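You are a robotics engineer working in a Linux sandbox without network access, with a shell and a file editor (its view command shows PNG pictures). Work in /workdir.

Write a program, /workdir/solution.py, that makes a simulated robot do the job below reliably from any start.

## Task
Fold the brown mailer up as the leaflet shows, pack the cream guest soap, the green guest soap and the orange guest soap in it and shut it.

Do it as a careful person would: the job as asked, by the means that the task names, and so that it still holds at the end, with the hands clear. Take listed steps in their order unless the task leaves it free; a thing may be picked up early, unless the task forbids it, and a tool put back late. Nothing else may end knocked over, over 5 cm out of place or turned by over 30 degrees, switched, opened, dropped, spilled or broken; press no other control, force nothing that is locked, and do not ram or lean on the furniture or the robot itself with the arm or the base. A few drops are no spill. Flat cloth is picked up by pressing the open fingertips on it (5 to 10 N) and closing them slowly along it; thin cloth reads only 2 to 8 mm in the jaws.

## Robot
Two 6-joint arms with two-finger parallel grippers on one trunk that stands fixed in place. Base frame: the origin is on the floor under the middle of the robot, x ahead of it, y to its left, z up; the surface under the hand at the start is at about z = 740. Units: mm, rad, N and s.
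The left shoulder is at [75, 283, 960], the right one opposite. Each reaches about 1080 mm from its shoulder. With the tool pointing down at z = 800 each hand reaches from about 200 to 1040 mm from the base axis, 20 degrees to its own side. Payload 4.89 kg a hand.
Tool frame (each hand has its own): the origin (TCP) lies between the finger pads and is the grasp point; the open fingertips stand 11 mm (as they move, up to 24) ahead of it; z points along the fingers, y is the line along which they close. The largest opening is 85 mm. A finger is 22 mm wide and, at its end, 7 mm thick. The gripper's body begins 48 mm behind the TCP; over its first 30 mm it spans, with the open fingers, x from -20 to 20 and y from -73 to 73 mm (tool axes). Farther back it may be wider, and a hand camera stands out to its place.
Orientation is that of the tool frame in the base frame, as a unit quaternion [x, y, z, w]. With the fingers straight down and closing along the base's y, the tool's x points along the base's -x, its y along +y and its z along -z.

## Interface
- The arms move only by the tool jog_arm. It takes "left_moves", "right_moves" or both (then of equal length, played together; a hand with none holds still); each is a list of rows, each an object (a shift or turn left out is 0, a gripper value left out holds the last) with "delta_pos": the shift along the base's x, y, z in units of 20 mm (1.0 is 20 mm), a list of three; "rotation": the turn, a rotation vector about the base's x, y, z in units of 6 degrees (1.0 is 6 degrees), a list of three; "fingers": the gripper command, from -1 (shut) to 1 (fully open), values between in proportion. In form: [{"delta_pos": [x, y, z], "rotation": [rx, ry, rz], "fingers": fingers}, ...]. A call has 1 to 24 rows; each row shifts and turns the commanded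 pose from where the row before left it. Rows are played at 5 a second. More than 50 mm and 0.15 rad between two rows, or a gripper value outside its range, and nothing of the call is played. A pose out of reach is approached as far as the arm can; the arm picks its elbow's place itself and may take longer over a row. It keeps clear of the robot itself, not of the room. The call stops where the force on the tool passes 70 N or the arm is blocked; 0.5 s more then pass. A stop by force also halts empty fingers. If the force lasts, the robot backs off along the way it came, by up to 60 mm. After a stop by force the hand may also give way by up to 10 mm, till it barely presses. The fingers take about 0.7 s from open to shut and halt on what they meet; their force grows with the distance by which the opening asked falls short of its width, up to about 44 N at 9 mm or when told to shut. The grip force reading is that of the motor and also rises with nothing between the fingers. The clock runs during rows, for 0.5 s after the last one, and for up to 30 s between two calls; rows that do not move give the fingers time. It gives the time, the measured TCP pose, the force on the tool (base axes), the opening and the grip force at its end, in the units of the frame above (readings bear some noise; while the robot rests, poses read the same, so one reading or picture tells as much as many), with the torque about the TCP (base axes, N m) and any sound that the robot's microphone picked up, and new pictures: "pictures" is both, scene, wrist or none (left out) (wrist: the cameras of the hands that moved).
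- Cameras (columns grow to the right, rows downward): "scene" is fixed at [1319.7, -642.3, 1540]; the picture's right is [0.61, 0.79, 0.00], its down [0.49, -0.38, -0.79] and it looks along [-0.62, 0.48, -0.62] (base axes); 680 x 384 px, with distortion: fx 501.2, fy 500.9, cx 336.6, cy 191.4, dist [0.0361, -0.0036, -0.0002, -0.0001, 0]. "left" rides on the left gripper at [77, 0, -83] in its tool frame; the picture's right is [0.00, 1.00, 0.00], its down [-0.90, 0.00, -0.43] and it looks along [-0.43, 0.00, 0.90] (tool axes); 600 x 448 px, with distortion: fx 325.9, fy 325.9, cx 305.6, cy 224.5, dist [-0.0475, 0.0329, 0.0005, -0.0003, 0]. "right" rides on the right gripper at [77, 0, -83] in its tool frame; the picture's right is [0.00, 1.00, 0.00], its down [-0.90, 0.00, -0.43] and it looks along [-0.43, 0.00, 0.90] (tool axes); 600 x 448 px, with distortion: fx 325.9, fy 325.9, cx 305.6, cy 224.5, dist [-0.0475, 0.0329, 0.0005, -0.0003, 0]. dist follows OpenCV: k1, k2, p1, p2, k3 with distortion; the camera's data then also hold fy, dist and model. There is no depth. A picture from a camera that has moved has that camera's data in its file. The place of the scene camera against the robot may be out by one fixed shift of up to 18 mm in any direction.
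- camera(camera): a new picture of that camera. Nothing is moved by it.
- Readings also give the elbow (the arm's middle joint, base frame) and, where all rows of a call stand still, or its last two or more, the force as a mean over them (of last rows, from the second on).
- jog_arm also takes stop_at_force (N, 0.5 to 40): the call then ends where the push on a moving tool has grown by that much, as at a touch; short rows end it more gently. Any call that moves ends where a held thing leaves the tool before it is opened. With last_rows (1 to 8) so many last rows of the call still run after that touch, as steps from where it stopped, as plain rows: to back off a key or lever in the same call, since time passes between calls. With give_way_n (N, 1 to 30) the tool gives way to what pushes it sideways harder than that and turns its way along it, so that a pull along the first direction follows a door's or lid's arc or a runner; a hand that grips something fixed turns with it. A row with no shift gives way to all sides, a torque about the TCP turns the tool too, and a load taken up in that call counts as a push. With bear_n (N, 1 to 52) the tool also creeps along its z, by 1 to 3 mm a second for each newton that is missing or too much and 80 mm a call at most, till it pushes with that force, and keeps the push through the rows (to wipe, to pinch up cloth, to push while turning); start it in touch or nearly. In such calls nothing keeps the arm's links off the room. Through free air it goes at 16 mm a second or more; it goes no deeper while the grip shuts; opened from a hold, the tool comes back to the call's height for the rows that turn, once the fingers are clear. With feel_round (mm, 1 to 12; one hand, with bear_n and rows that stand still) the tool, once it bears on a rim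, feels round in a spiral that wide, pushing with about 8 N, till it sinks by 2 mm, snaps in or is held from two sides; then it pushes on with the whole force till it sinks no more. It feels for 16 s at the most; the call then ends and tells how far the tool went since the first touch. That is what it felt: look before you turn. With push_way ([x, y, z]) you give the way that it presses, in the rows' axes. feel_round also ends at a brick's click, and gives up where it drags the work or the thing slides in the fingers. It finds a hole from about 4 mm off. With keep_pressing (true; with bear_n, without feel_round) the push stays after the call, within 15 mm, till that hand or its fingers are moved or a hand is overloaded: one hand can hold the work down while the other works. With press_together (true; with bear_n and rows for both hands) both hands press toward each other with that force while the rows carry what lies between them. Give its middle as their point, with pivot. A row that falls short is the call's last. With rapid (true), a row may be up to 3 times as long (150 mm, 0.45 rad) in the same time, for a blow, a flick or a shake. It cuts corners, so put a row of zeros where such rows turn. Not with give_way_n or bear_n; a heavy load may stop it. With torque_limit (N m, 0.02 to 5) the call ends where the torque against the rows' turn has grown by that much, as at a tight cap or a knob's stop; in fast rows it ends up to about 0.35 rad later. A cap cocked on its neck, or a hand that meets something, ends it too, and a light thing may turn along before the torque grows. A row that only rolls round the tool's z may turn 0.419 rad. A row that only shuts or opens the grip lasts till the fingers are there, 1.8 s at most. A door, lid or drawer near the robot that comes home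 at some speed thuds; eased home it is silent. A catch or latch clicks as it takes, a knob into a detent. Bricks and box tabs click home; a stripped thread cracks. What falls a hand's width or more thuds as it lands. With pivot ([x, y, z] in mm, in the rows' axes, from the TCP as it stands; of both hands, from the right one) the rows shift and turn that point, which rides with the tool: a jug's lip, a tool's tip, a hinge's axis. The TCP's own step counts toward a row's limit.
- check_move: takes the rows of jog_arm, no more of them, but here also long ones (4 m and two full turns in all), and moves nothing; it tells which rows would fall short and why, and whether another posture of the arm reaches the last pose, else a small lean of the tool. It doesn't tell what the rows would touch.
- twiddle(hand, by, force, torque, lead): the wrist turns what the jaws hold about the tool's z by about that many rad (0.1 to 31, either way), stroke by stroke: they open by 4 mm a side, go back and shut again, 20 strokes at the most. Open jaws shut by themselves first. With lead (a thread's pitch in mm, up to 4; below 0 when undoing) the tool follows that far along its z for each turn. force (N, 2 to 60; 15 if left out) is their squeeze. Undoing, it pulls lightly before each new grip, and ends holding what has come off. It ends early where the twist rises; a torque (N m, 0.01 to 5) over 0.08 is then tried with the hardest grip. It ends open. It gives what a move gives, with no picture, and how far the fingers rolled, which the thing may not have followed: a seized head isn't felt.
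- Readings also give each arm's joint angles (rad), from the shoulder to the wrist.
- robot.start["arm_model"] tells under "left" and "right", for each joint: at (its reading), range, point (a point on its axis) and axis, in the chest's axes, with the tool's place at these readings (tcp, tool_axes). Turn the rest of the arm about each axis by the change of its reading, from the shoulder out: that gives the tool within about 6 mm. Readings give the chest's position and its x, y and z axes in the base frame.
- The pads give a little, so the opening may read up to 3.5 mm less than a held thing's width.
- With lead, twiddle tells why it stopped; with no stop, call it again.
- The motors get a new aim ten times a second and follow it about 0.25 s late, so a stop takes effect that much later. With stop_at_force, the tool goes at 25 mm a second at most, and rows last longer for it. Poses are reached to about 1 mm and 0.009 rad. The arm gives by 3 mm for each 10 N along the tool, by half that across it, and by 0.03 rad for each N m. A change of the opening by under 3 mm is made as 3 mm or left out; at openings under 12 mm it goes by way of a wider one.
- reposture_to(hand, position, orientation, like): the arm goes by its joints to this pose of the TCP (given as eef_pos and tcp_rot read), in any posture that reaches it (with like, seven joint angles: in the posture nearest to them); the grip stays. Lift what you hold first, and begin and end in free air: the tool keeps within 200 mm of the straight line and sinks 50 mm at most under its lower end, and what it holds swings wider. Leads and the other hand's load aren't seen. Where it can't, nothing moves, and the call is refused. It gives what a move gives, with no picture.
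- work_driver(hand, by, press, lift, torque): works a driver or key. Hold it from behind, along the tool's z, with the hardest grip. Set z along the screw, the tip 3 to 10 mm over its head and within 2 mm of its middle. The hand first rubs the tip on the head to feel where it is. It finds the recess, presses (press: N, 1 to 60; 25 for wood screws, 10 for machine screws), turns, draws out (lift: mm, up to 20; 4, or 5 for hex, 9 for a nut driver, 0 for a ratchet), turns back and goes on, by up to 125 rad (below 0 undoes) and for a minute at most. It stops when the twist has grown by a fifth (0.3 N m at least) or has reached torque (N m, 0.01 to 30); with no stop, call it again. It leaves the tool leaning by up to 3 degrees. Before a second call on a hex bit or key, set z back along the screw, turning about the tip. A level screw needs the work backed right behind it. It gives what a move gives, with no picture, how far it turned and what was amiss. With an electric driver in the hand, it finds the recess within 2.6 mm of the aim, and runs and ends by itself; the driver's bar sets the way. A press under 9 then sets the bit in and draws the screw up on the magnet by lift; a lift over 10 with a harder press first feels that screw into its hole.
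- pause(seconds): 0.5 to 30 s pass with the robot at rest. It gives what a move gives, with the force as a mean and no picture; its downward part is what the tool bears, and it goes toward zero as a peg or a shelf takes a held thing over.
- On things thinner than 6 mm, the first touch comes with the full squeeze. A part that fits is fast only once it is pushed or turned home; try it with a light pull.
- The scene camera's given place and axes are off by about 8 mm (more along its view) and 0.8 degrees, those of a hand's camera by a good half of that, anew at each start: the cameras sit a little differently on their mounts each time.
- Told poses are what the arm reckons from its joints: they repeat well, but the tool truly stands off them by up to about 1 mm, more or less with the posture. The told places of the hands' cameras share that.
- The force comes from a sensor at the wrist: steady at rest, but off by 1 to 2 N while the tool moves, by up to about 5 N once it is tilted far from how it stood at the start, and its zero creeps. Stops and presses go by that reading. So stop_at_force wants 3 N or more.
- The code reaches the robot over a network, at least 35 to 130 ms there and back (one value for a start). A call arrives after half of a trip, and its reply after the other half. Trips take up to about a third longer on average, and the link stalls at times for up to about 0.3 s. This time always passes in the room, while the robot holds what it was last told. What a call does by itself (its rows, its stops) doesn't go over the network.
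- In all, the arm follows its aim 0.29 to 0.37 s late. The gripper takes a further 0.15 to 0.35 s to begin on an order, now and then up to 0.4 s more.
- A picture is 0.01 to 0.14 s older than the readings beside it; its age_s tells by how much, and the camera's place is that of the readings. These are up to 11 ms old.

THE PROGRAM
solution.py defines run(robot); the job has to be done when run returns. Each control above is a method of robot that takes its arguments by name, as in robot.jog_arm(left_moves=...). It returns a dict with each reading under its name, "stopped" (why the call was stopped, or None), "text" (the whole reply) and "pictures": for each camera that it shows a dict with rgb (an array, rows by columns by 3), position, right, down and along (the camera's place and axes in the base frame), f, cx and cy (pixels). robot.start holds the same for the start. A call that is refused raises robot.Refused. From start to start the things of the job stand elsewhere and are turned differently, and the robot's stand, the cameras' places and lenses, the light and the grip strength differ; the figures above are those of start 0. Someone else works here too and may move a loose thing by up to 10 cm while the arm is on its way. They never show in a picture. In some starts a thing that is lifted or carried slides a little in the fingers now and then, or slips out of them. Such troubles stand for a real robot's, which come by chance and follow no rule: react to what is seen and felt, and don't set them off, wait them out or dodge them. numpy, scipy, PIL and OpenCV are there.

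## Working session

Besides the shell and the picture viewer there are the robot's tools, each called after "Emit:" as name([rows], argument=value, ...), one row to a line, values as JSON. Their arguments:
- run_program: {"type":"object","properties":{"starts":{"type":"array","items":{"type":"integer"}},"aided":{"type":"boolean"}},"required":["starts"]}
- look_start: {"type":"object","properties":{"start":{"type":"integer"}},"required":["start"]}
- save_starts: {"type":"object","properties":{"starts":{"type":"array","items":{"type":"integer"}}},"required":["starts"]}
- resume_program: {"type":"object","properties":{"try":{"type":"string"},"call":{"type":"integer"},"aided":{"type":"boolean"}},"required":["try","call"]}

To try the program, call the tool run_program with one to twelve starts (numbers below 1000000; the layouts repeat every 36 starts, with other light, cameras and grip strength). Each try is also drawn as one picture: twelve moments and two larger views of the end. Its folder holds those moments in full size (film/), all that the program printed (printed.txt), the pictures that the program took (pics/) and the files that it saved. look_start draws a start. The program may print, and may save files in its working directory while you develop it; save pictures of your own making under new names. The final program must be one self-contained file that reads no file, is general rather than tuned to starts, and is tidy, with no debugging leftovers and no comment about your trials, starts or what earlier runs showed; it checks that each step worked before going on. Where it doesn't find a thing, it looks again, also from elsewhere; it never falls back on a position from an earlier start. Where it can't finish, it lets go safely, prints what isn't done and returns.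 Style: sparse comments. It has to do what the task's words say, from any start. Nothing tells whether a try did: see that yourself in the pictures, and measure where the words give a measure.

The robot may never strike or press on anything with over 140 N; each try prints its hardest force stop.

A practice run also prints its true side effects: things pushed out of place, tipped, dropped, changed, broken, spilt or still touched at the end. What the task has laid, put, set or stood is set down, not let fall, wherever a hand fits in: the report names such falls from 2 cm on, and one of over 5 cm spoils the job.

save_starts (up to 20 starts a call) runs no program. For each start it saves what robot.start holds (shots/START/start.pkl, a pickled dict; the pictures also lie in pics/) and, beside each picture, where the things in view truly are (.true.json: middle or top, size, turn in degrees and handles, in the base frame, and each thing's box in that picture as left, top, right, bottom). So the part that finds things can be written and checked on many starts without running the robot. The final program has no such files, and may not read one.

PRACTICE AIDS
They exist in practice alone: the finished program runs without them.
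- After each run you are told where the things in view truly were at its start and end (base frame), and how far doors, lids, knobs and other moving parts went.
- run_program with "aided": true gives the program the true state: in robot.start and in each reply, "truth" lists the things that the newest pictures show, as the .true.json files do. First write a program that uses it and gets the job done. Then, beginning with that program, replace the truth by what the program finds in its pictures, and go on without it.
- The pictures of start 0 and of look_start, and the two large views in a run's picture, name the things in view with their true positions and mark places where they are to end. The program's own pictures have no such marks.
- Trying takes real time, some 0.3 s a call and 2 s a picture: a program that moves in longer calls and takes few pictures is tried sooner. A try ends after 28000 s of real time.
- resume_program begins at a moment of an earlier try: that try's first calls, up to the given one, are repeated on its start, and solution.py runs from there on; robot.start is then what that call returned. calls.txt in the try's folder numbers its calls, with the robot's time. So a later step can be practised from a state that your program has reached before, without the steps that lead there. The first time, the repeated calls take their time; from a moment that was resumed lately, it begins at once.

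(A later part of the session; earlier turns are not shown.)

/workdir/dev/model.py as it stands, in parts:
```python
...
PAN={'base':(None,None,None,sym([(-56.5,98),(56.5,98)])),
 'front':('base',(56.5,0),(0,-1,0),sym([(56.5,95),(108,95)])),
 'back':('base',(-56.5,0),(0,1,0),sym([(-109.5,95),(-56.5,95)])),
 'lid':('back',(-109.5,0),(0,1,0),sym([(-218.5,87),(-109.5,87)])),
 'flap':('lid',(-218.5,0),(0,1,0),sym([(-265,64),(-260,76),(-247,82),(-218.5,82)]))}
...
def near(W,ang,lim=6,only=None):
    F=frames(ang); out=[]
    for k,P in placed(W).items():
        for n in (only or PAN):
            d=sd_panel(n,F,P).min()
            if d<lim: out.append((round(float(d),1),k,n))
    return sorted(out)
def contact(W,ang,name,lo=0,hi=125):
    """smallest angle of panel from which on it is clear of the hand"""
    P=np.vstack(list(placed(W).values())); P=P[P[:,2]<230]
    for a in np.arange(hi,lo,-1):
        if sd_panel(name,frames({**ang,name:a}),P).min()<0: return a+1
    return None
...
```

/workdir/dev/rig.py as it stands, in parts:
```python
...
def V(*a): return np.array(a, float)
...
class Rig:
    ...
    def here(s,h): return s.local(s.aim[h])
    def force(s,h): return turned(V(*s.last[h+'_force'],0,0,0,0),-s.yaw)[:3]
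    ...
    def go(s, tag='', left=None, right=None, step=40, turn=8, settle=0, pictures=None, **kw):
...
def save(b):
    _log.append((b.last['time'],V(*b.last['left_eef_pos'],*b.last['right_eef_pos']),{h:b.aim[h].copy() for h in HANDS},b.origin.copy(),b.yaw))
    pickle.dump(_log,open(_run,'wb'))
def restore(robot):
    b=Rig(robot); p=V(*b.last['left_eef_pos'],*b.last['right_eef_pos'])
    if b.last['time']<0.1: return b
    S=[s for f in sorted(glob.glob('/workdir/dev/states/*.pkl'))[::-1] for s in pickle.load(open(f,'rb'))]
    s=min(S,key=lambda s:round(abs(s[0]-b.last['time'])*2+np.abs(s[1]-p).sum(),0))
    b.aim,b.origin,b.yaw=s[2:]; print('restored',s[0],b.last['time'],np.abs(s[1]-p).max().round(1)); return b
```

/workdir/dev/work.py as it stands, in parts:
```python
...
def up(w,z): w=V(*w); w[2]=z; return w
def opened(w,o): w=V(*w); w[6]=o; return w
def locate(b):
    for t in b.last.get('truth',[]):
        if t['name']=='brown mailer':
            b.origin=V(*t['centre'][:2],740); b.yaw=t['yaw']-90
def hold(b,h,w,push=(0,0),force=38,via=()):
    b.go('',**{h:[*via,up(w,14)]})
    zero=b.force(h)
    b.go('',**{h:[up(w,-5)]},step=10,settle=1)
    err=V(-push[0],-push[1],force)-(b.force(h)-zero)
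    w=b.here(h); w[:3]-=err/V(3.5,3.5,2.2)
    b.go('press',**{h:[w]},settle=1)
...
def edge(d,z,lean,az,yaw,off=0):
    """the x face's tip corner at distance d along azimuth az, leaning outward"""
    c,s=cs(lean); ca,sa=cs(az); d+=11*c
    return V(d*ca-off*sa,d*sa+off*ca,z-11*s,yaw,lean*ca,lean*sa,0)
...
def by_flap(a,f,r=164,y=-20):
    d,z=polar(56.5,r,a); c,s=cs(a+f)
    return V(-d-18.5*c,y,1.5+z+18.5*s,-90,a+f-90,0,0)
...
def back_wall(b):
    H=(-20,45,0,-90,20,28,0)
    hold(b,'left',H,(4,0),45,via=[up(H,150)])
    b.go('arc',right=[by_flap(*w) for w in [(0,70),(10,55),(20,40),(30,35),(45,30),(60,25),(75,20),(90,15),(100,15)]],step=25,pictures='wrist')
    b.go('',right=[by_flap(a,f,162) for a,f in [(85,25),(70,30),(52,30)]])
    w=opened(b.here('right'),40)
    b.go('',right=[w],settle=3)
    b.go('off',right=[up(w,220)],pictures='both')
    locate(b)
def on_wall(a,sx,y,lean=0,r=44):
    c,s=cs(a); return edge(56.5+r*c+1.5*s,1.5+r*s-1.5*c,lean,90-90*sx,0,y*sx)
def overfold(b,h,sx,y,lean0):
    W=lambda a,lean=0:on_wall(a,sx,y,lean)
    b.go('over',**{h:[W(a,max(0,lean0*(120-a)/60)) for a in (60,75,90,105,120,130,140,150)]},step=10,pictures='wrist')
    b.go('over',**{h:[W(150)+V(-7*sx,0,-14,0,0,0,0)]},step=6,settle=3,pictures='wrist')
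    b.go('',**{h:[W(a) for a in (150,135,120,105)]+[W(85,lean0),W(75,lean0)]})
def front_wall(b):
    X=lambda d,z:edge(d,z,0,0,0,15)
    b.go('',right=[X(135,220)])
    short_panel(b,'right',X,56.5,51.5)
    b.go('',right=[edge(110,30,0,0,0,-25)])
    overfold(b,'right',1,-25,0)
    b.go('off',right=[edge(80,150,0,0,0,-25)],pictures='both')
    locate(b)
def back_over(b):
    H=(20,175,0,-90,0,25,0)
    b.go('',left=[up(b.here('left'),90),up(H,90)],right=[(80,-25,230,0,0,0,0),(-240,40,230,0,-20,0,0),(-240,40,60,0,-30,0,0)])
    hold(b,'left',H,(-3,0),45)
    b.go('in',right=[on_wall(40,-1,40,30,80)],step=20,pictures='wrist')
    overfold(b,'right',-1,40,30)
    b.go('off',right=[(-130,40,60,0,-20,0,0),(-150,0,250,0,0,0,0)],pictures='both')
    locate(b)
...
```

```bash
cd /workdir; python3 - <<'E'
import re
s=open('dev/work.py').read()
s=s.replace("""    H=(-20,45,0,-90,20,28,0)
    hold(b,'left',H,(4,0),45,via=[up(H,150)])
    b.go('arc',right=[by_flap(*w) for w in [(0,70),(10,55),(20,40),(30,35),(45,30),(60,25),(75,20),(90,15),(100,15)]],step=25,pictures='wrist')
    b.go('',right=[by_flap(a,f,162) for a,f in [(85,25),(70,30),(52,30)]])""",
"""    H=(0,65,0,-90,25,20,0)
    hold(b,'left',H,(4,0),45,via=[up(H,150)])
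    b.go('arc',right=[by_flap(*w) for w in [(0,70),(10,55),(20,40),(30,35),(45,30),(60,25),(75,20),(90,15),(100,15),(114,10)]],step=25,pictures='wrist')
    b.go('',right=[by_flap(a,f,162) for a,f in [(100,15),(85,25),(70,30),(56,30)]])""")
s=s.replace("""    b.go('',right=[X(135,220)])
""","""    H=(-22,20,0,-90,-10,25,0)
    b.go('',left=[up(b.here('left'),25),up(H,25)],right=[up(b.here('right'),230)+V(60,-60,0,0,0,0,0),X(135,200)+V(0,-60,0,0,0,0,0)])
    hold(b,'left',H,(9,0),45)
""").replace("X=lambda d,z:edge(d,z,0,0,0,15)","X=lambda d,z:edge(d,z,0,0,0,-25)")
s=s.replace("""    H=(20,175,0,-90,0,25,0)
    b.go('',left=[up(b.here('left'),90),up(H,90)],right=[(80,-25,230,0,0,0,0),(-240,40,230,0,-20,0,0),(-240,40,60,0,-30,0,0)])
    hold(b,'left',H,(-3,0),45)
    b.go('in',right=[on_wall(40,-1,40,30,80)],step=20,pictures='wrist')
    overfold(b,'right',-1,40,30)
    b.go('off',right=[(-130,40,60,0,-20,0,0),(-150,0,250,0,0,0,0)],pictures='both')""",
"""    H=(0,178,0,-90,0,20,76)
    b.go('',left=[up(b.here('left'),90),opened(up(H,90),0),up(H,60)],right=[(80,-60,230,0,0,0,0),(-240,-20,230,0,-20,0,0),(-240,55,90,0,-30,0,0)])
    hold(b,'left',H,(0,0),45)
    b.go('in',right=[on_wall(45,-1,55,35,90)],step=20,pictures='wrist')
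    overfold(b,'right',-1,55,30)
    b.go('off',right=[(-130,55,60,0,-20,0,0),(-150,0,250,0,0,0,0)],pictures='both')""")
open('dev/work.py','w').write(s)
E
cat > solution.py <<'E'
import sys; sys.path.insert(0,'/workdir/dev')
from work import *
def run(robot):
    b=restore(robot); locate(b)
    back_wall(b); front_wall(b); back_over(b)
E
```

```text
(no output)
```

Emit:
resume_program(try="025_start33", call=16, aided=true)

```text
start 33: the program ran to its end; ended at 105 s after 31 calls; force stops 0; side effects: parcel right inner is still touched; picture: runs/026_start33/film.png
truly, at the start (base frame, mm): brown mailer middle [892.0, -267.0, 741.0], turned 89.0 degrees; cream guest soap middle [958.0, 118.0, 755.0], turned 77.0 degrees; brown mailer inside top [888.0, -267.0, 743.0], turned 89.0 degrees; green guest soap middle [886.0, 137.0, 755.0], turned 72.0 degrees; orange guest soap middle [815.0, 156.0, 755.0], turned 76.0 degrees; brown mailer tuck flap middle [650.0, -264.0, 741.0], turned to -0.0 degrees (shut 90.0, open 0.0); brown mailer lid middle [728.0, -265.0, 741.0], turned to -0.0 degrees (shut 90.0, open 0.0); brown mailer left lid wing middle [725.0, -372.0, 741.0], turned to 0.0 degrees (shut 90.0, open 0.0); guest soap tray middle [886.0, 137.0, 746.0], turned 75.0 degrees; brown mailer right lid wing middle [728.0, -159.0, 741.0], turned to 0.0 degrees (shut 90.0, open 0.0); brown mailer back wall middle [809.0, -266.0, 741.0], turned to -0.0 degrees (shut 90.0, open 0.0); brown mailer left back ear middle [809.0, -386.0, 741.0], turned to 0.0 degrees (shut 90.0, open 0.0); brown mailer right back ear middle [812.0, -147.0, 741.0], turned to 0.0 degrees (shut 90.0, open 0.0)
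truly, at the end (base frame, mm): brown mailer middle [621.0, -52.0, 742.0], turned 99.0 degrees; cream guest soap middle [958.0, 118.0, 755.0], turned 77.0 degrees; brown mailer inside top [617.0, -53.0, 743.0], turned 99.0 degrees; green guest soap middle [886.0, 137.0, 755.0], turned 72.0 degrees; orange guest soap middle [815.0, 156.0, 755.0], turned 76.0 degrees; brown mailer right inner wall middle [592.0, 130.0, 741.0], turned to 1.1 degrees (shut 90.0, open 0.0); brown mailer right wall top middle [597.0, 101.0, 741.0], turned to -0.5 degrees (shut 90.0, open 0.0); brown mailer right outer wall middle [601.0, 72.0, 742.0], turned to -0.6 degrees (shut 90.0, open 0.0); brown mailer right back ear middle [527.0, 54.0, 758.0], turned to 1.3 degrees (shut 90.0, open 0.0); brown mailer right front ear middle [676.0, 74.0, 765.0], turned to -34.1 degrees (shut 90.0, open 0.0); brown mailer tuck flap middle [502.0, -71.0, 902.0], turned to 34.7 degrees (shut 90.0, open 0.0); brown mailer right lid wing middle [492.0, 35.0, 829.0], turned to -0.9 degrees (shut 90.0, open 0.0); brown mailer back wall middle [545.0, -64.0, 758.0], turned to 38.1 degrees (shut 90.0, open 0.0); brown mailer front wall middle [680.0, -43.0, 768.0], turned to 82.3 degrees (shut 90.0, open 0.0); brown mailer lid middle [510.0, -70.0, 827.0], turned to 36.2 degrees (shut 90.0, open 0.0); brown mailer left lid wing middle [526.0, -175.0, 828.0], turned to 0.2 degrees (shut 90.0, open 0.0)
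truly, parts that move: brown mailer tuck flap turns from 90 (shut) to 0 (open) degrees: -0 at the start, -0 to 90.6 on the way, 34.7 at the end; brown mailer lid turns from 90 (shut) to 0 (open) degrees: -0 at the start, -1.1 to 37.6 on the way, 36.2 at the end; brown mailer left lid wing turns from 90 (shut) to 0 (open) degrees: 0 at the start, 0 to 0.2 on the way, 0.2 at the end; brown mailer right lid wing turns from 90 (shut) to 0 (open) degrees: 0 at the start, -0.9 to 0.9 on the way, -0.9 at the end; brown mailer back wall turns from 90 (shut) to 0 (open) degrees: -0 at the start, -0 to 104.6 on the way, 38.1 at the end; brown mailer left back ear turns from 90 (shut) to 0 (open) degrees: 0 at the start, 0 to 0.2 on the way, 0.2 at the end; brown mailer right back ear turns from 90 (shut) to 0 (open) degrees: 0 at the start, 0 to 1.3 on the way, 1.3 at the end; brown mailer right outer wall turns from 90 (shut) to 0 (open) degrees: -0 at the start, -0.6 to 0.2 on the way, -0.6 at the end
restored 35.8 35.8 0.1
press t=42 L(-0.1,64.8,5.4) F(-10,2,46) w0.0 R(-219.0,-20.0,19.6) F(2,1,1) w2.8  
arc t=47 L(0.5,64.5,5.5) F(-8,-1,45) w0.0 R(16.3,-18.1,168.7) F(-5,9,4) w3.1  
      flap=10 L.wing=-1 back=105 lid=10 @572,-65,741,0
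off t=52 L(0.7,64.4,5.6) F(-8,0,46) w0.0 R(-149.6,-21.6,219.8) F(0,0,-1) w40.0  
      flap=32 back=48 L.wing=-1 lid=1 @572,-65,741,0
press t=60 L(-22.3,19.5,6.3) F(-13,2,45) w0.0 R(144.5,-85.4,201.0) F(0,0,-0) w0.0  
in t=65 L(-22.1,19.4,6.4) F(-14,2,45) w0.0 R(120.6,-25.7,0.3) F(20,1,1) w0.0  
lift t=67 L(-22.5,19.3,6.3) F(-14,2,45) w0.0 R(112.0,-26.5,29.0) F(17,-1,4) w0.0  
in t=70 L(-22.3,19.3,6.4) F(-14,2,45) w0.0 R(119.0,-25.8,0.6) F(14,2,2) w0.0  
l2 t=72 L(-22.3,19.3,6.4) F(-13,2,45) w0.0 R(70.2,-25.7,44.1) F(4,-1,1) w0.0  
      front=89 back=47 lid=1 L.wing=-1 @572,-65,741,0
over t=78 L(-22.0,19.3,6.4) F(-12,1,45) w0.0 R(33.8,-25.8,29.6) F(11,1,8) w0.0  
      front=142 back=47 R.frontE=-12 L.frontE=-12 lid=1 L.wing=-1 @572,-65,741,0
over t=80 L(-22.0,19.4,6.3) F(-12,1,45) w0.0 R(26.6,-25.6,17.6) F(7,-0,14) w0.0  
      front=160 back=47 R.frontE=-74 L.frontE=-74 lid=1 @572,-65,741,0
off t=84 L(-21.9,19.3,6.3) F(-12,2,44) w0.0 R(90.9,-25.9,150.3) F(0,0,-1) w0.0  
      back=47 front=82 lid=1 L.frontE=-35 L.wing=-1 @572,-65,741,0
press t=92 L(0.4,177.3,3.1) F(-6,-1,43) w81.5 R(-240.2,53.4,89.2) F(-0,0,-1) w0.0  
in t=94 L(0.4,177.5,2.8) F(-4,-2,41) w82.0 R(-132.6,53.7,62.6) F(-12,-0,13) w0.0  
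      L.inner=1 L.wall top=-1 lid=1 L.wing=-1 flap=29 L.frontE=-35 back=50 front=82 @574,-64,742,0
over t=98 L(7.1,181.7,1.9) F(8,10,33) w81.5 R(-31.0,53.5,24.3) F(-4,-0,2) w0.0  
      L.inner=1 L.wall top=-1 back=86 L.backE=1 lid=38 L.wing=-1 L.frontE=-34 front=82 flap=35 @621,-52,742,9
over t=100 L(7.1,181.5,1.9) F(9,10,32) w81.5 R(-26.0,53.9,15.6) F(-12,-1,17) w0.0  
      L.inner=1 L.wall top=-1 back=93 L.backE=1 lid=37 L.wing=-1 L.frontE=-34 front=82 flap=35 @621,-52,741,9
off t=105 L(7.1,181.3,1.7) F(6,11,34) w82.0 R(-151.1,-0.8,249.5) F(0,0,-1) w0.0  
      L.inner=1 L.outer=-1 L.backE=1 L.frontE=-34 flap=35 L.wing=-1 back=38 front=82 lid=36 @621,-52,742,9
```

```bash
cd /workdir; for r in 021 022 023 024; do echo == $r; cat runs/${r}_start33/printed.txt | sed -E 's/L\([^)]*\) F\([^)]*\) w[0-9.]+ //; s/ w0.0//; s/@.*//' | tr -s ' ' | paste -sd' ' | sed -E 's/ ([a-z0-9]+ t=)/\n\1/g' | grep -E "front=|E=" | cut -c1-150 | head -24; done
```

```text
== 021
ear t=90 R(31.3,-76.5,31.4) F(-0,-1,0)   R.frontE=129 back=49 front=56 lid=1 
ear t=91 R(33.2,-66.0,29.7) F(-0,-1,0)   R.frontE=142 back=49 front=55 lid=1 
ear t=93 R(38.9,-58.8,29.6) F(-1,-0,0)   R.frontE=151 back=49 front=51 lid=1 
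ear t=94 R(47.2,-55.9,27.6) F(-1,-0,0)   R.frontE=160 back=49 front=49 lid=1 
ear t=96 R(53.7,-56.2,24.0) F(-1,-0,0)   R.frontE=169 back=49 front=49 lid=1 
ear t=98 R(54.1,-150.7,99.8) F(-0,0,-0)   back=49 front=49 R.frontE=91 lid=1 
== 022
f t=84 R(50.8,-21.9,39.6) F(1,-0,0)   L.wall top=-1 L.inner=1 front=60 L.wing=1 back=48 
f t=85 R(48.2,-20.9,38.5) F(2,0,0)   L.wall top=-1 L.inner=1 front=63 back=48 L.wing=1 
f t=86 R(41.3,-20.9,34.6) F(2,-0,1)   L.wall top=-1 front=72 L.inner=1 back=48 L.wing=1 
f t=86 R(36.7,-21.2,29.8) F(2,0,1)   L.wall top=-1 front=77 L.inner=1 back=48 L.wing=1 
f t=88 R(32.1,-21.6,23.9) F(2,0,1)   front=82 L.wall top=-1 L.inner=1 back=48 L.wing=1 
f t=88 R(28.7,-21.5,16.8) F(2,0,0)   front=86 L.wall top=-1 L.inner=1 back=48 L.wing=1 
f t=89 R(27.6,-21.3,15.9) F(3,-3,12)   front=87 L.wall top=-1 L.inner=1 back=48 L.wing=1   L.wall top=-1 L.inner=2 front=57 L.wing=1 back=48 lid=1 
== 023
f t=89 R(55.6,-20.9,41.4) F(5,-0,-1)   L.wall top=2 front=109 L.wing=1 back=49 
f t=90 R(48.6,-21.3,38.3) F(5,0,0)   L.wall top=2 front=119 back=49 L.wing=1 
f t=91 R(42.8,-21.4,35.9) F(5,-1,1)   L.wall top=2 front=127 back=49 L.wing=1 
f t=92 R(38.3,-21.4,31.9) F(5,-1,4)   L.wall top=2 front=136 L.frontE=-1 R.frontE=-1 back=49 L.wing=1 
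f t=93 R(35.7,-21.2,29.3) F(9,-1,10)   L.wall top=2 front=140 L.frontE=-6 R.frontE=-5 back=49 L.wing=1 
f t=94 R(33.7,-21.4,26.8) F(10,-3,18)   L.wall top=2 front=144 L.frontE=-13 R.frontE=-13 back=49 L.wing=1   L.wall top=2 L.frontE=-3 front=78 L.wing=1
== 024
f t=90 R(36.6,-21.4,33.0) F(6,-0,2)   L.wall top=2 front=136 L.frontE=-2 R.frontE=-1 back=49 L.wing=1 
f t=91 R(34.0,-21.4,30.3) F(10,-3,9)   L.wall top=2 front=140 L.frontE=-6 R.frontE=-6 back=49 L.wing=1 
f t=92 R(32.6,-21.6,28.3) F(10,-2,13)   L.wall top=2 front=144 L.frontE=-12 R.frontE=-12 back=49 L.wing=1 
f t=93 R(31.3,-21.7,26.6) F(11,-2,18)   L.wall top=2 front=146 L.frontE=-20 R.frontE=-20 back=49 L.wing=1 
f t=94 R(30.0,-20.8,24.7) F(13,-1,23)   L.wall top=2 front=149 L.frontE=-26 R.frontE=-26 back=49 L.wing=1 
f t=95 R(29.0,-20.7,23.0) F(14,-1,28)   L.wall top=2 front=152 L.frontE=-34 R.frontE=-34 back=49 L.wing=1 
f t=96 R(27.6,-19.8,20.5) F(15,0,29)   L.wall top=2 front=155 L.frontE=-46 R.frontE=-46 back=49 L.wing=1 
f t=97 R(25.6,-19.6,16.1) F(16,1,27)   L.wall top=2 front=162 L.frontE=-70 R.frontE=-70 back=49 L.wing=1   L.wall top=2 L.frontE=-45 front=98 L.wing=1
```

```bash
cd /workdir; cat runs/026_start33/calls.txt | tr '\n' ';' | sed 's/ s jog_arm//g'; cat > solution.py <<'E'
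import sys; sys.path.insert(0,'/workdir/dev')
from work import *
def ang(b,name):
    r=b.robot.camera(camera='right')
    return [round(t['now'],1) for n in name for t in r['truth'] if t['name'].endswith(n)], round(r['time'])
def run(robot):
    b=restore(robot)
    W=lambda a:on_wall(a,1,-25)
    N=['front wall','left front ear']
    for top,T in ((142,0),(142,0),(142,5),(142,30),(150,0),(150,10),(150,30)):
        b.go('',right=[W(a) for a in (75,90,105,120,130,top)],step=15,settle=1)
        f0=b.force('right')
        if T: b.last=robot.pause(seconds=T)
        a0=ang(b,N); f1=b.force('right')
        b.go('',right=[W(a) for a in (130,120,105,85,62)],step=15)
        a1=ang(b,N); robot.pause(seconds=20); a2=ang(b,N)
        print(top,T,f0,f1,a0,a1,a2)
E
```

```text
1 3.5;2 5.2;3 6.5;4 7.7;5 9.4;6 11.4;7 13.7;8 16.5;9 18.8;10 20.2;11 22.2;12 25.7;13 28.4;14 30.2;15 33.5;16 35.8;17 39.0;18 40.3;19 41.5;20 46.6;21 49.2;22 50.7;23 51.9;24 56.5;25 57.4;26 58.8;27 59.9;28 62.7;29 64.7;30 66.8;31 69.5;32 72.5;33 73.8;34 74.8;35 78.5;36 80.5;37 82.4;38 83.7;39 87.9;40 89.0;41 91.0;42 92.2;43 94.1;44 98.0;45 100.0;46 102.7;47 104.9;
```

Emit:
resume_program(try="026_start33", call=34, aided=true)

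```text
start 33: the program crashed; ended at 77 s after 2 calls; force stops 0; side effects: parcel is still touched; parcel front is still touched; picture: runs/027_start33/film.png
truly, at the start (base frame, mm): brown mailer middle [892.0, -267.0, 741.0], turned 89.0 degrees; cream guest soap middle [958.0, 118.0, 755.0], turned 77.0 degrees; brown mailer inside top [888.0, -267.0, 743.0], turned 89.0 degrees; green guest soap middle [886.0, 137.0, 755.0], turned 72.0 degrees; orange guest soap middle [815.0, 156.0, 755.0], turned 76.0 degrees; brown mailer tuck flap middle [650.0, -264.0, 741.0], turned to -0.0 degrees (shut 90.0, open 0.0); brown mailer lid middle [728.0, -265.0, 741.0], turned to -0.0 degrees (shut 90.0, open 0.0); brown mailer left lid wing middle [725.0, -372.0, 741.0], turned to 0.0 degrees (shut 90.0, open 0.0); guest soap tray middle [886.0, 137.0, 746.0], turned 75.0 degrees; brown mailer right lid wing middle [728.0, -159.0, 741.0], turned to 0.0 degrees (shut 90.0, open 0.0); brown mailer back wall middle [809.0, -266.0, 741.0], turned to -0.0 degrees (shut 90.0, open 0.0); brown mailer left back ear middle [809.0, -386.0, 741.0], turned to 0.0 degrees (shut 90.0, open 0.0); brown mailer right back ear middle [812.0, -147.0, 741.0], turned to 0.0 degrees (shut 90.0, open 0.0)
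truly, at the end (base frame, mm): brown mailer middle [572.0, -65.0, 741.0], turned 90.0 degrees; cream guest soap middle [958.0, 118.0, 755.0], turned 77.0 degrees; brown mailer inside top [568.0, -65.0, 743.0], turned 90.0 degrees; green guest soap middle [886.0, 137.0, 755.0], turned 72.0 degrees; orange guest soap middle [815.0, 156.0, 755.0], turned 76.0 degrees; brown mailer front wall middle [609.0, -65.0, 759.0], turned to 137.5 degrees (shut 90.0, open 0.0); brown mailer back wall middle [497.0, -64.0, 761.0], turned to 47.1 degrees (shut 90.0, open 0.0); brown mailer left front ear middle [611.0, -184.0, 760.0], turned to -5.3 degrees (shut 90.0, open 0.0); brown mailer right back ear middle [499.0, 55.0, 760.0], turned to 0.3 degrees (shut 90.0, open 0.0); brown mailer right outer wall middle [573.0, 60.0, 742.0], turned to 0.1 degrees (shut 90.0, open 0.0); brown mailer right front ear middle [612.0, 55.0, 760.0], turned to -5.3 degrees (shut 90.0, open 0.0); brown mailer left outer wall middle [571.0, -190.0, 741.0], turned to 0.0 degrees (shut 90.0, open 0.0); brown mailer lid middle [443.0, -64.0, 821.0], turned to 0.8 degrees (shut 90.0, open 0.0); brown mailer right wall top middle [573.0, 90.0, 742.0], turned to 0.0 degrees (shut 90.0, open 0.0); brown mailer right lid wing middle [442.0, 42.0, 822.0], turned to -0.9 degrees (shut 90.0, open 0.0); brown mailer left wall top middle [571.0, -220.0, 742.0], turned to 0.0 degrees (shut 90.0, open 0.0)
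truly, parts that move: brown mailer tuck flap turns from 90 (shut) to 0 (open) degrees: -0 at the start, -0 to 90.6 on the way, 31.8 at the end; brown mailer lid turns from 90 (shut) to 0 (open) degrees: -0 at the start, -0.9 to 10.3 on the way, 0.8 at the end; brown mailer left lid wing turns from 90 (shut) to 0 (open) degrees: 0 at the start, 0 to 0.2 on the way, 0.2 at the end; brown mailer right lid wing turns from 90 (shut) to 0 (open) degrees: 0 at the start, -0.9 to 0.8 on the way, -0.9 at the end; brown mailer back wall turns from 90 (shut) to 0 (open) degrees: -0 at the start, -0 to 104.6 on the way, 47.1 at the end; brown mailer left back ear turns from 90 (shut) to 0 (open) degrees: 0 at the start, 0 to 0.2 on the way, 0.2 at the end; brown mailer right back ear turns from 90 (shut) to 0 (open) degrees: 0 at the start, 0 to 0.3 on the way, 0.3 at the end; brown mailer left front ear turns from 90 (shut) to 0 (open) degrees: 0.2 at the start, -5.3 to 0.2 on the way, -5.3 at the end
restored 74.8 74.8 0.3
Traceback (most recent call last):
  File "solution.py", line 14, in run
    a0=ang(b,N); f1=b.force('right')
  File "solution.py", line 5, in ang
    return [round(t['now'],1) for n in name for t in r['truth'] if t['name'].endswith(n)], round(r['time'])
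                                                                                                 ~^^^^^^^^
KeyError: 'time'
```

```bash
cd /workdir; sed -i "s/, round(r\['time'\])//" solution.py; sed -i "s/^def run(robot):/def run(robot):\n    print(list(robot.camera(camera='right').keys()))/" solution.py
```

```text
(no output)
```

Emit:
resume_program(try="026_start33", call=34, aided=true)

```text
start 33: the program ran to its end; ended at 331 s after 47 calls; force stops 0; side effects: parcel is still touched; picture: runs/028_start33/film.png
truly, at the start (base frame, mm): brown mailer middle [892.0, -267.0, 741.0], turned 89.0 degrees; cream guest soap middle [958.0, 118.0, 755.0], turned 77.0 degrees; brown mailer inside top [888.0, -267.0, 743.0], turned 89.0 degrees; green guest soap middle [886.0, 137.0, 755.0], turned 72.0 degrees; orange guest soap middle [815.0, 156.0, 755.0], turned 76.0 degrees; brown mailer tuck flap middle [650.0, -264.0, 741.0], turned to -0.0 degrees (shut 90.0, open 0.0); brown mailer lid middle [728.0, -265.0, 741.0], turned to -0.0 degrees (shut 90.0, open 0.0); brown mailer left lid wing middle [725.0, -372.0, 741.0], turned to 0.0 degrees (shut 90.0, open 0.0); guest soap tray middle [886.0, 137.0, 746.0], turned 75.0 degrees; brown mailer right lid wing middle [728.0, -159.0, 741.0], turned to 0.0 degrees (shut 90.0, open 0.0); brown mailer back wall middle [809.0, -266.0, 741.0], turned to -0.0 degrees (shut 90.0, open 0.0); brown mailer left back ear middle [809.0, -386.0, 741.0], turned to 0.0 degrees (shut 90.0, open 0.0); brown mailer right back ear middle [812.0, -147.0, 741.0], turned to 0.0 degrees (shut 90.0, open 0.0)
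truly, at the end (base frame, mm): brown mailer middle [574.0, -65.0, 741.0], turned 89.0 degrees; cream guest soap middle [958.0, 118.0, 755.0], turned 77.0 degrees; brown mailer inside top [570.0, -65.0, 743.0], turned 89.0 degrees; green guest soap middle [886.0, 137.0, 755.0], turned 72.0 degrees; orange guest soap middle [815.0, 156.0, 755.0], turned 76.0 degrees; brown mailer front wall middle [632.0, -66.0, 768.0], turned to 87.2 degrees (shut 90.0, open 0.0); brown mailer back wall middle [499.0, -63.0, 761.0], turned to 47.0 degrees (shut 90.0, open 0.0); brown mailer right back ear middle [503.0, 56.0, 760.0], turned to 0.2 degrees (shut 90.0, open 0.0); brown mailer right outer wall middle [577.0, 60.0, 742.0], turned to 0.2 degrees (shut 90.0, open 0.0); brown mailer left front ear middle [635.0, -185.0, 766.0], turned to -13.1 degrees (shut 90.0, open 0.0); brown mailer lid middle [444.0, -62.0, 821.0], turned to 0.5 degrees (shut 90.0, open 0.0); brown mailer right front ear middle [640.0, 53.0, 766.0], turned to -13.1 degrees (shut 90.0, open 0.0); brown mailer right wall top middle [577.0, 90.0, 742.0], turned to -0.0 degrees (shut 90.0, open 0.0); brown mailer right lid wing middle [445.0, 44.0, 821.0], turned to -0.7 degrees (shut 90.0, open 0.0); brown mailer left outer wall middle [571.0, -190.0, 742.0], turned to 0.1 degrees (shut 90.0, open 0.0); brown mailer left back ear middle [498.0, -183.0, 760.0], turned to 0.2 degrees (shut 90.0, open 0.0)
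truly, parts that move: brown mailer tuck flap turns from 90 (shut) to 0 (open) degrees: -0 at the start, -0 to -0 on the way, -0 at the end; brown mailer lid turns from 90 (shut) to 0 (open) degrees: -0 at the start, -0 to 0.8 on the way, 0.5 at the end; brown mailer left lid wing turns from 90 (shut) to 0 (open) degrees: 0 at the start, 0 to 0 on the way, 0 at the end; brown mailer right lid wing turns from 90 (shut) to 0 (open) degrees: 0 at the start, -0.9 to 0 on the way, -0.7 at the end; brown mailer back wall turns from 90 (shut) to 0 (open) degrees: -0 at the start, -0 to 47.1 on the way, 47 at the end; brown mailer left back ear turns from 90 (shut) to 0 (open) degrees: 0 at the start, 0 to 0.2 on the way, 0.2 at the end; brown mailer right back ear turns from 90 (shut) to 0 (open) degrees: 0 at the start, 0 to 0.3 on the way, 0.2 at the end; brown mailer front wall turns from 90 (shut) to 0 (open) degrees: 42.6 at the start, 42.6 to 146 on the way, 87.2 at the end
['stopped', 'text', 'taken', 'truth', 'pictures']
restored 74.8 74.8 0.3
142 0 [6.4 0.6 4.2] [6.4 0.6 4.2] [137.7, -5.6] [70.8, -0.9] [70.8, -0.9]
142 0 [7.8 0.6 3.4] [7.8 0.6 3.4] [138.2, -6.6] [74.9, -0.9] [74.9, -0.9]
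142 5 [8.3 1.3 2.6] [7.3 1.  2.6] [138.9, -8.8] [81.9, -1.0] [81.9, -0.9]
142 30 [8.4 0.8 3.2] [6.5 0.2 3.4] [139.9, -10.9] [83.4, -0.8] [83.4, -0.8]
150 0 [9.9 1.3 7.9] [9.9 1.3 7.9] [143.5, -18.0] [84.2, -5.8] [84.2, -5.8]
150 10 [10.1 -0.4  6.8] [ 8.3 -0.3  5.2] [145.9, -27.1] [87.1, -12.5] [87.0, -12.5]
150 30 [8.6 1.3 6. ] [6.9 0.9 5.9] [146.0, -27.5] [87.2, -13.1] [87.2, -13.1]
```

```bash
cd /workdir
python3 - <<'E'
s=open('dev/work.py').read()
a=s.index("def overfold"); c=s.index("def front_wall")
s=s[:a]+'''def wait(b,t,tag=''):
    b.last=b.robot.pause(seconds=t); save(b)
    if tag: b.go(tag,right=[b.here('right')],pictures='wrist')
def overfold(b,h,sx,y,lean0,first,top=155):
    W=lambda a:on_wall(a,sx,y,max(0,lean0*min(1,(135-a)/35)))
    b.go('over',**{h:[W(a) for a in (first,105,120,130,140,top)]},step=10,pictures='wrist')
    wait(b,8,'held')
    b.go('',**{h:[W(a) for a in (140,130,120,105,first)]},step=15)
'''+s[c:]
s=s.replace("overfold(b,'right',1,-25,0)\n","overfold(b,'right',1,-25,0,75)\n")
s=s.replace("""step=25,pictures='wrist')
    b.go('',right=[by_flap(a,f,162) for a,f in [(100,15),(85,25),(70,30),(56,30)]])""","""step=25,pictures='wrist')
    wait(b,6,'held')
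    b.go('',right=[by_flap(a,f,162) for a,f in [(100,15),(85,15),(70,15),(64,15)]])""")
s=s.replace("""(-240,-20,230,0,-20,0,0),(-240,55,90,0,-30,0,0)])""","""(-100,-20,260,0,-10,0,0),(-220,55,260,0,-10,0,0),(-220,55,20,0,-10,0,0)])""")
s=s.replace("""    b.go('in',right=[on_wall(45,-1,55,35,90)],step=20,pictures='wrist')
    overfold(b,'right',-1,55,30)
    b.go('off',right=[(-130,55,60,0,-20,0,0),(-150,0,250,0,0,0,0)],pictures='both')""","""    b.go('in',right=[(-100,55,20,0,-10,0,0)],step=20,pictures='wrist')
    overfold(b,'right',-1,55,10,92)
    b.go('off',right=[(-130,55,40,0,-10,0,0),(-150,0,270,0,0,0,0)],pictures='both')""")
open('dev/work.py','w').write(s)
E
cat > solution.py <<'E'
import sys; sys.path.insert(0,'/workdir/dev')
from work import *
def run(robot):
    b=restore(robot); locate(b)
    back_wall(b); front_wall(b); back_over(b)
E
```

```text
(no output)
```

Emit:
resume_program(try="025_start33", call=16, aided=true)

```text
start 33: the program ran to its end; ended at 127 s after 35 calls; force stops 0; side effects: parcel right inner is still touched; picture: runs/029_start33/film.png
truly, at the start (base frame, mm): brown mailer middle [892.0, -267.0, 741.0], turned 89.0 degrees; cream guest soap middle [958.0, 118.0, 755.0], turned 77.0 degrees; brown mailer inside top [888.0, -267.0, 743.0], turned 89.0 degrees; green guest soap middle [886.0, 137.0, 755.0], turned 72.0 degrees; orange guest soap middle [815.0, 156.0, 755.0], turned 76.0 degrees; brown mailer tuck flap middle [650.0, -264.0, 741.0], turned to -0.0 degrees (shut 90.0, open 0.0); brown mailer lid middle [728.0, -265.0, 741.0], turned to -0.0 degrees (shut 90.0, open 0.0); brown mailer left lid wing middle [725.0, -372.0, 741.0], turned to 0.0 degrees (shut 90.0, open 0.0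); guest soap tray middle [886.0, 137.0, 746.0], turned 75.0 degrees; brown mailer right lid wing middle [728.0, -159.0, 741.0], turned to 0.0 degrees (shut 90.0, open 0.0); brown mailer back wall middle [809.0, -266.0, 741.0], turned to -0.0 degrees (shut 90.0, open 0.0); brown mailer left back ear middle [809.0, -386.0, 741.0], turned to 0.0 degrees (shut 90.0, open 0.0); brown mailer right back ear middle [812.0, -147.0, 741.0], turned to 0.0 degrees (shut 90.0, open 0.0)
truly, at the end (base frame, mm): brown mailer middle [576.0, -65.0, 742.0], turned 90.0 degrees; cream guest soap middle [958.0, 118.0, 755.0], turned 77.0 degrees; brown mailer inside top [572.0, -65.0, 743.0], turned 90.0 degrees; green guest soap middle [886.0, 137.0, 755.0], turned 72.0 degrees; orange guest soap middle [815.0, 156.0, 755.0], turned 76.0 degrees; brown mailer right inner wall middle [575.0, 119.0, 741.0], turned to 0.9 degrees (shut 90.0, open 0.0); brown mailer right wall top middle [575.0, 90.0, 741.0], turned to -0.8 degrees (shut 90.0, open 0.0); brown mailer right outer wall middle [575.0, 60.0, 741.0], turned to -0.0 degrees (shut 90.0, open 0.0); brown mailer right front ear middle [640.0, 54.0, 766.0], turned to -16.0 degrees (shut 90.0, open 0.0); brown mailer right back ear middle [513.0, 54.0, 766.0], turned to -12.4 degrees (shut 90.0, open 0.0); brown mailer right lid wing middle [515.0, 41.0, 851.0], turned to -0.8 degrees (shut 90.0, open 0.0); brown mailer tuck flap middle [524.0, -65.0, 925.0], turned to 25.4 degrees (shut 90.0, open 0.0); brown mailer front wall middle [634.0, -65.0, 768.0], turned to 87.6 degrees (shut 90.0, open 0.0); brown mailer back wall middle [518.0, -65.0, 768.0], turned to 87.5 degrees (shut 90.0, open 0.0); brown mailer lid middle [516.0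, -65.0, 849.0], turned to 1.1 degrees (shut 90.0, open 0.0); brown mailer left lid wing middle [517.0, -172.0, 851.0], turned to 0.2 degrees (shut 90.0, open 0.0)
truly, parts that move: brown mailer tuck flap turns from 90 (shut) to 0 (open) degrees: -0 at the start, -0 to 90.6 on the way, 25.4 at the end; brown mailer lid turns from 90 (shut) to 0 (open) degrees: -0 at the start, -0.9 to 10 on the way, 1.1 at the end; brown mailer left lid wing turns from 90 (shut) to 0 (open) degrees: 0 at the start, 0 to 0.2 on the way, 0.2 at the end; brown mailer right lid wing turns from 90 (shut) to 0 (open) degrees: 0 at the start, -0.8 to 0.8 on the way, -0.8 at the end; brown mailer back wall turns from 90 (shut) to 0 (open) degrees: -0 at the start, -0 to 148.1 on the way, 87.5 at the end; brown mailer left back ear turns from 90 (shut) to 0 (open) degrees: 0 at the start, -27.8 to 0.2 on the way, -27.8 at the end; brown mailer right back ear turns from 90 (shut) to 0 (open) degrees: 0 at the start, -27.8 to 0.3 on the way, -12.4 at the end; brown mailer left front ear turns from 90 (shut) to 0 (open) degrees: 0.2 at the start, -34.4 to 0.2 on the way, -16 at the end
restored 35.8 35.8 0.1
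press t=42 L(-0.1,65.0,5.4) F(-10,2,47) w0.0 R(-219.0,-20.0,19.7) F(2,-0,1) w2.8  
arc t=47 L(0.5,64.6,5.4) F(-6,-1,45) w0.0 R(16.4,-18.2,168.7) F(-5,8,4) w3.1  
      flap=11 L.wing=-1 back=105 lid=10 @572,-65,741,0
held t=54 L(0.9,64.4,5.5) F(-6,-2,44) w0.0 R(16.6,-18.3,168.7) F(-4,9,5) w3.1  
      flap=11 L.wing=-1 back=105 lid=10 @572,-65,741,0
off t=59 L(1.1,64.4,5.5) F(-7,-1,46) w0.0 R(-131.6,-21.5,219.7) F(-0,0,-1) w40.0  
      flap=25 back=56 L.wing=-1 lid=1 @572,-65,741,0
press t=68 L(-22.0,19.9,6.2) F(-15,5,47) w0.0 R(144.4,-86.9,200.7) F(0,0,-0) w0.0  
in t=72 L(-21.8,19.7,6.3) F(-15,4,48) w0.0 R(120.6,-26.9,0.2) F(20,1,1) w0.0  
lift t=75 L(-22.0,19.7,6.3) F(-15,4,48) w0.0 R(111.9,-27.2,29.4) F(18,0,5) w0.0  
in t=77 L(-21.8,19.6,6.3) F(-15,4,48) w0.0 R(119.3,-26.8,0.9) F(15,2,2) w0.0  
l2 t=80 L(-21.7,19.6,6.3) F(-14,4,47) w0.0 R(69.8,-26.7,43.5) F(4,0,0) w0.0  
      front=89 back=56 lid=1 L.wing=-1 @572,-66,741,0
over t=86 L(-21.6,19.2,6.1) F(-14,4,47) w0.0 R(32.9,-26.6,28.4) F(11,0,12) w0.0  
      front=144 back=56 R.frontE=-18 L.frontE=-18 lid=1 L.wing=-1 @572,-66,741,0
held t=96 L(-21.4,19.1,6.1) F(-13,3,47) w0.0 R(31.3,-26.6,25.5) F(8,0,7) w0.0  
      front=148 back=56 R.frontE=-34 L.frontE=-34 lid=1 L.wing=-1 @573,-66,741,-1
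off t=99 L(-21.2,19.1,6.1) F(-12,3,46) w0.0 R(90.4,-26.5,149.8) F(0,-0,-1) w0.0  
      back=56 front=88 lid=1 L.frontE=-16 L.wing=-1 @573,-66,741,-1
press t=108 L(0.3,177.1,2.9) F(-6,-1,46) w82.0 R(-220.2,52.4,19.5) F(-0,0,-0) w0.0  
in t=110 L(0.3,177.1,2.9) F(-6,-1,46) w82.0 R(-100.5,53.4,20.1) F(-1,-0,-1) w0.0  
      L.inner=1 back=85 L.frontE=-16 lid=2 L.wing=-1 flap=25 front=88 @573,-65,742,-1
over t=114 L(0.8,177.4,3.0) F(-4,-0,45) w81.5 R(-31.9,53.4,29.1) F(-14,-2,20) w0.0  
      L.inner=1 L.wall top=-1 back=142 L.backE=-7 lid=1 L.wing=-1 L.frontE=-16 front=88 flap=25 @576,-65,741,0
held t=123 L(0.8,177.4,2.9) F(-4,-0,45) w82.0 R(-29.2,53.5,25.3) F(-5,-1,10) w0.0  
      L.inner=1 L.wall top=-1 back=148 L.backE=-28 lid=1 L.wing=-1 L.frontE=-16 front=88 flap=25 R.backE=-28 @576,-65,741,0
off t=127 L(0.8,177.4,2.9) F(-5,1,45) w82.0 R(-151.4,-1.6,269.2) F(-0,0,-0) w0.0  
      L.inner=1 L.wall top=-1 L.frontE=-16 L.backE=-12 L.wing=-1 flap=25 front=88 back=88 lid=1 @576,-65,742,0
```

```bash
cd /workdir; ls runs/003_start0/pics runs/004_start1/pics | head -40; python3 - <<'E'
from PIL import Image
im=Image.new('RGB',(6*340,6*192))
for i in range(36):
    im.paste(Image.open(f'shots/{i}/pics/000_scene.png').resize((340,192)),((i%6)*340,(i//6)*192))
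im.resize((1700,960)).save('v/all.png')
E
```

```text
runs/003_start0/pics:
000_left.json
000_left.png
000_right.json
000_right.png
000_scene.json
000_scene.png
001_left.json
001_left.png
001_right.json
001_right.png
001_scene.json
001_scene.png
002_right.json
002_right.png
002_scene.json
002_scene.png
015_right.json
015_right.png
015_scene.json
015_scene.png

runs/004_start1/pics:
000_left.json
000_left.png
000_right.json
000_right.png
000_scene.json
000_scene.png
001_left.json
001_left.png
001_right.json
001_right.png
001_scene.json
001_scene.png
012_right.json
012_right.png
012_scene.json
012_scene.png
```

View /workdir/v/all.png

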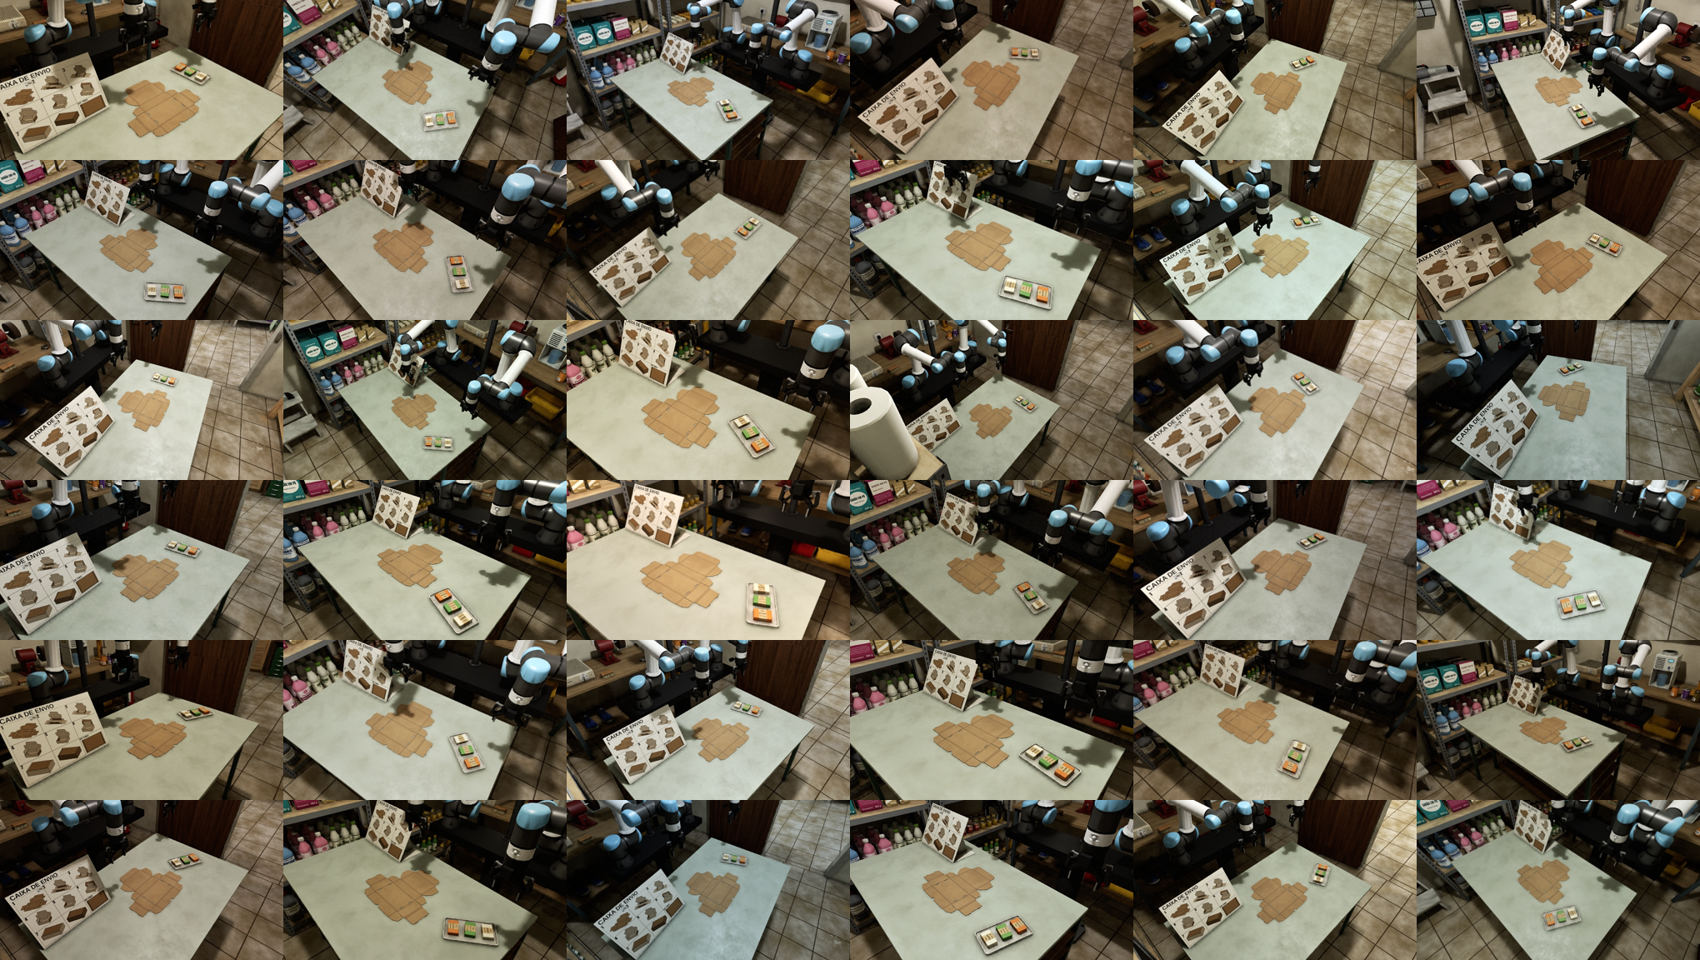

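```bash
cd /workdir; python3 - <<'E'
from PIL import Image
im=Image.open('shots/24/pics/000_scene.png').crop((0,110,270,360)).resize((972,900),Image.LANCZOS); im.save('v/leaf.png')
E
```

```text
(no output)
```

View /workdir/v/leaf.png

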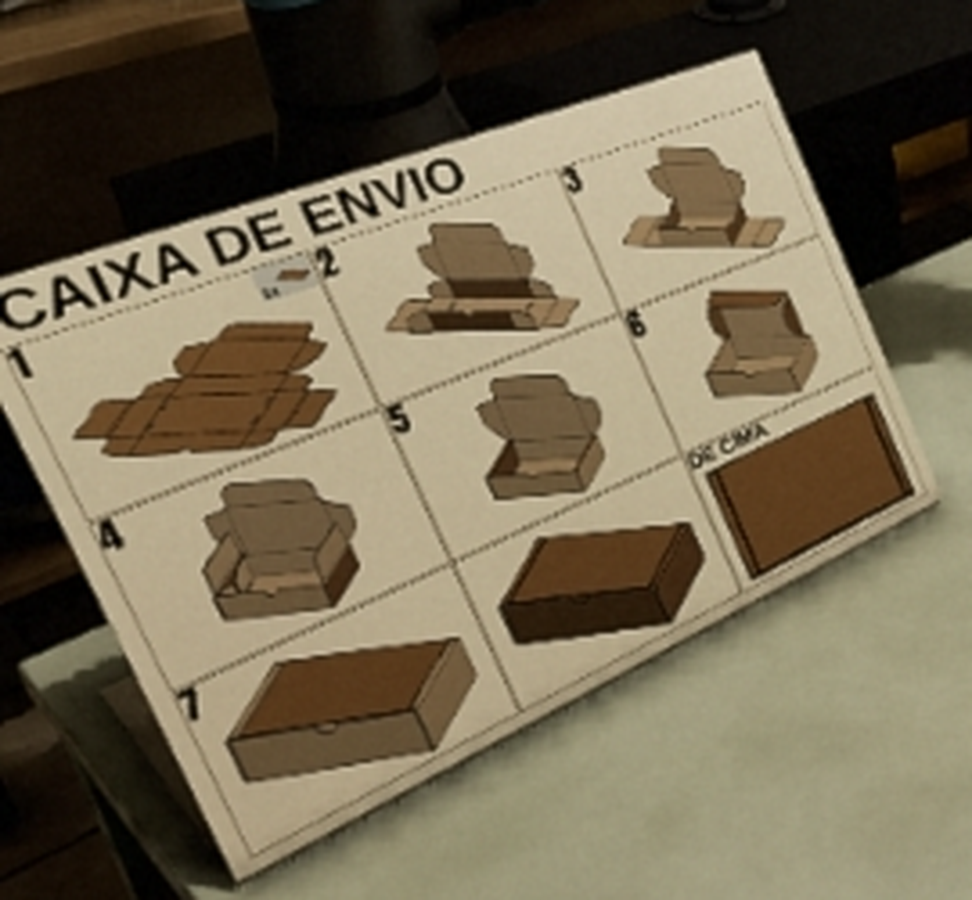

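```bash
cd /workdir
tail -3 runs/029_start33/calls.txt
cat > /tmp/a.py <<'E'
import sys; sys.path.insert(0,'dev')
from model import *
from work import *
ang=dict(front=88,back=88,flap=25)
FE=[(92,134,14,0,10),(60,136,14,0,10),(40,135,14,0,10),(22,124,12,0,10),(14,106,12,0,10),(12,86,10,5,5),(16,70,9,5,0),(21,63,9,5,0)]
BE=[(-92,138,16,0,34),(-60,138,16,0,34),(-40,135,16,5,30),(-24,122,15,12,25),(-17,102,14,15,20),(-17,82,12,18,12),(-23,68,11,20,8),(-28,62,11,20,5)]
for P,n in ((FE,'feL'),(BE,'beL')):
  for x,y,z,lx,ly in P:
    W=(x,y,z,-150,lx,ly,0)
    c=contact(W,ang,n,-30,178)
    print(W,c,near(W,{**ang,n:c or 0},8,[k for k in PAN if k!=n])[:3])
E
python3 /tmp/a.py
```

```text
49 123.3 s jog_arm
50 125.0 s jog_arm
51 127.4 s jog_arm
(92, 134, 14, -150, 0, 10, 0) -19 []
(60, 136, 14, -150, 0, 10, 0) 17 []
(40, 135, 14, -150, 0, 10, 0) 41 []
(22, 124, 12, -150, 0, 10, 0) 71 [(7.5, 'pad-', 'outL')]
(14, 106, 12, -150, 0, 10, 0) 95 [(7.5, 'pad-', 'outL')]
(12, 86, 10, -150, 5, 5, 0) 128 [(5.6, 'pad-', 'base'), (5.7, 'pad+', 'base'), (6.6, 'pad-', 'outL')]
(16, 70, 9, -150, 5, 0, 0) 152 [(5.0, 'pad+', 'base'), (5.2, 'pad-', 'base')]
(21, 63, 9, -150, 5, 0, 0) 158 [(5.0, 'pad+', 'base'), (5.2, 'pad-', 'base'), (5.5, 'coup+', 'front')]
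(-92, 138, 16, -150, 0, 34, 0) -19 []
(-60, 138, 16, -150, 0, 34, 0) 18 []
(-40, 135, 16, -150, 5, 30, 0) 39 []
(-24, 122, 15, -150, 12, 25, 0) 64 [(6.8, 'pad-', 'outL'), (7.8, 'pad+', 'outL')]
(-17, 102, 14, -150, 15, 20, 0) 98 [(6.1, 'pad-', 'outL'), (6.7, 'pad+', 'outL')]
(-17, 82, 12, -150, 18, 12, 0) 126 [(4.9, 'pad-', 'base'), (5.0, 'pad+', 'base')]
(-23, 68, 11, -150, 20, 8, 0) 145 [(3.8, 'pad+', 'base'), (4.0, 'pad-', 'base')]
(-28, 62, 11, -150, 20, 5, 0) 155 [(3.9, 'pad+', 'base'), (4.3, 'pad-', 'base')]
```

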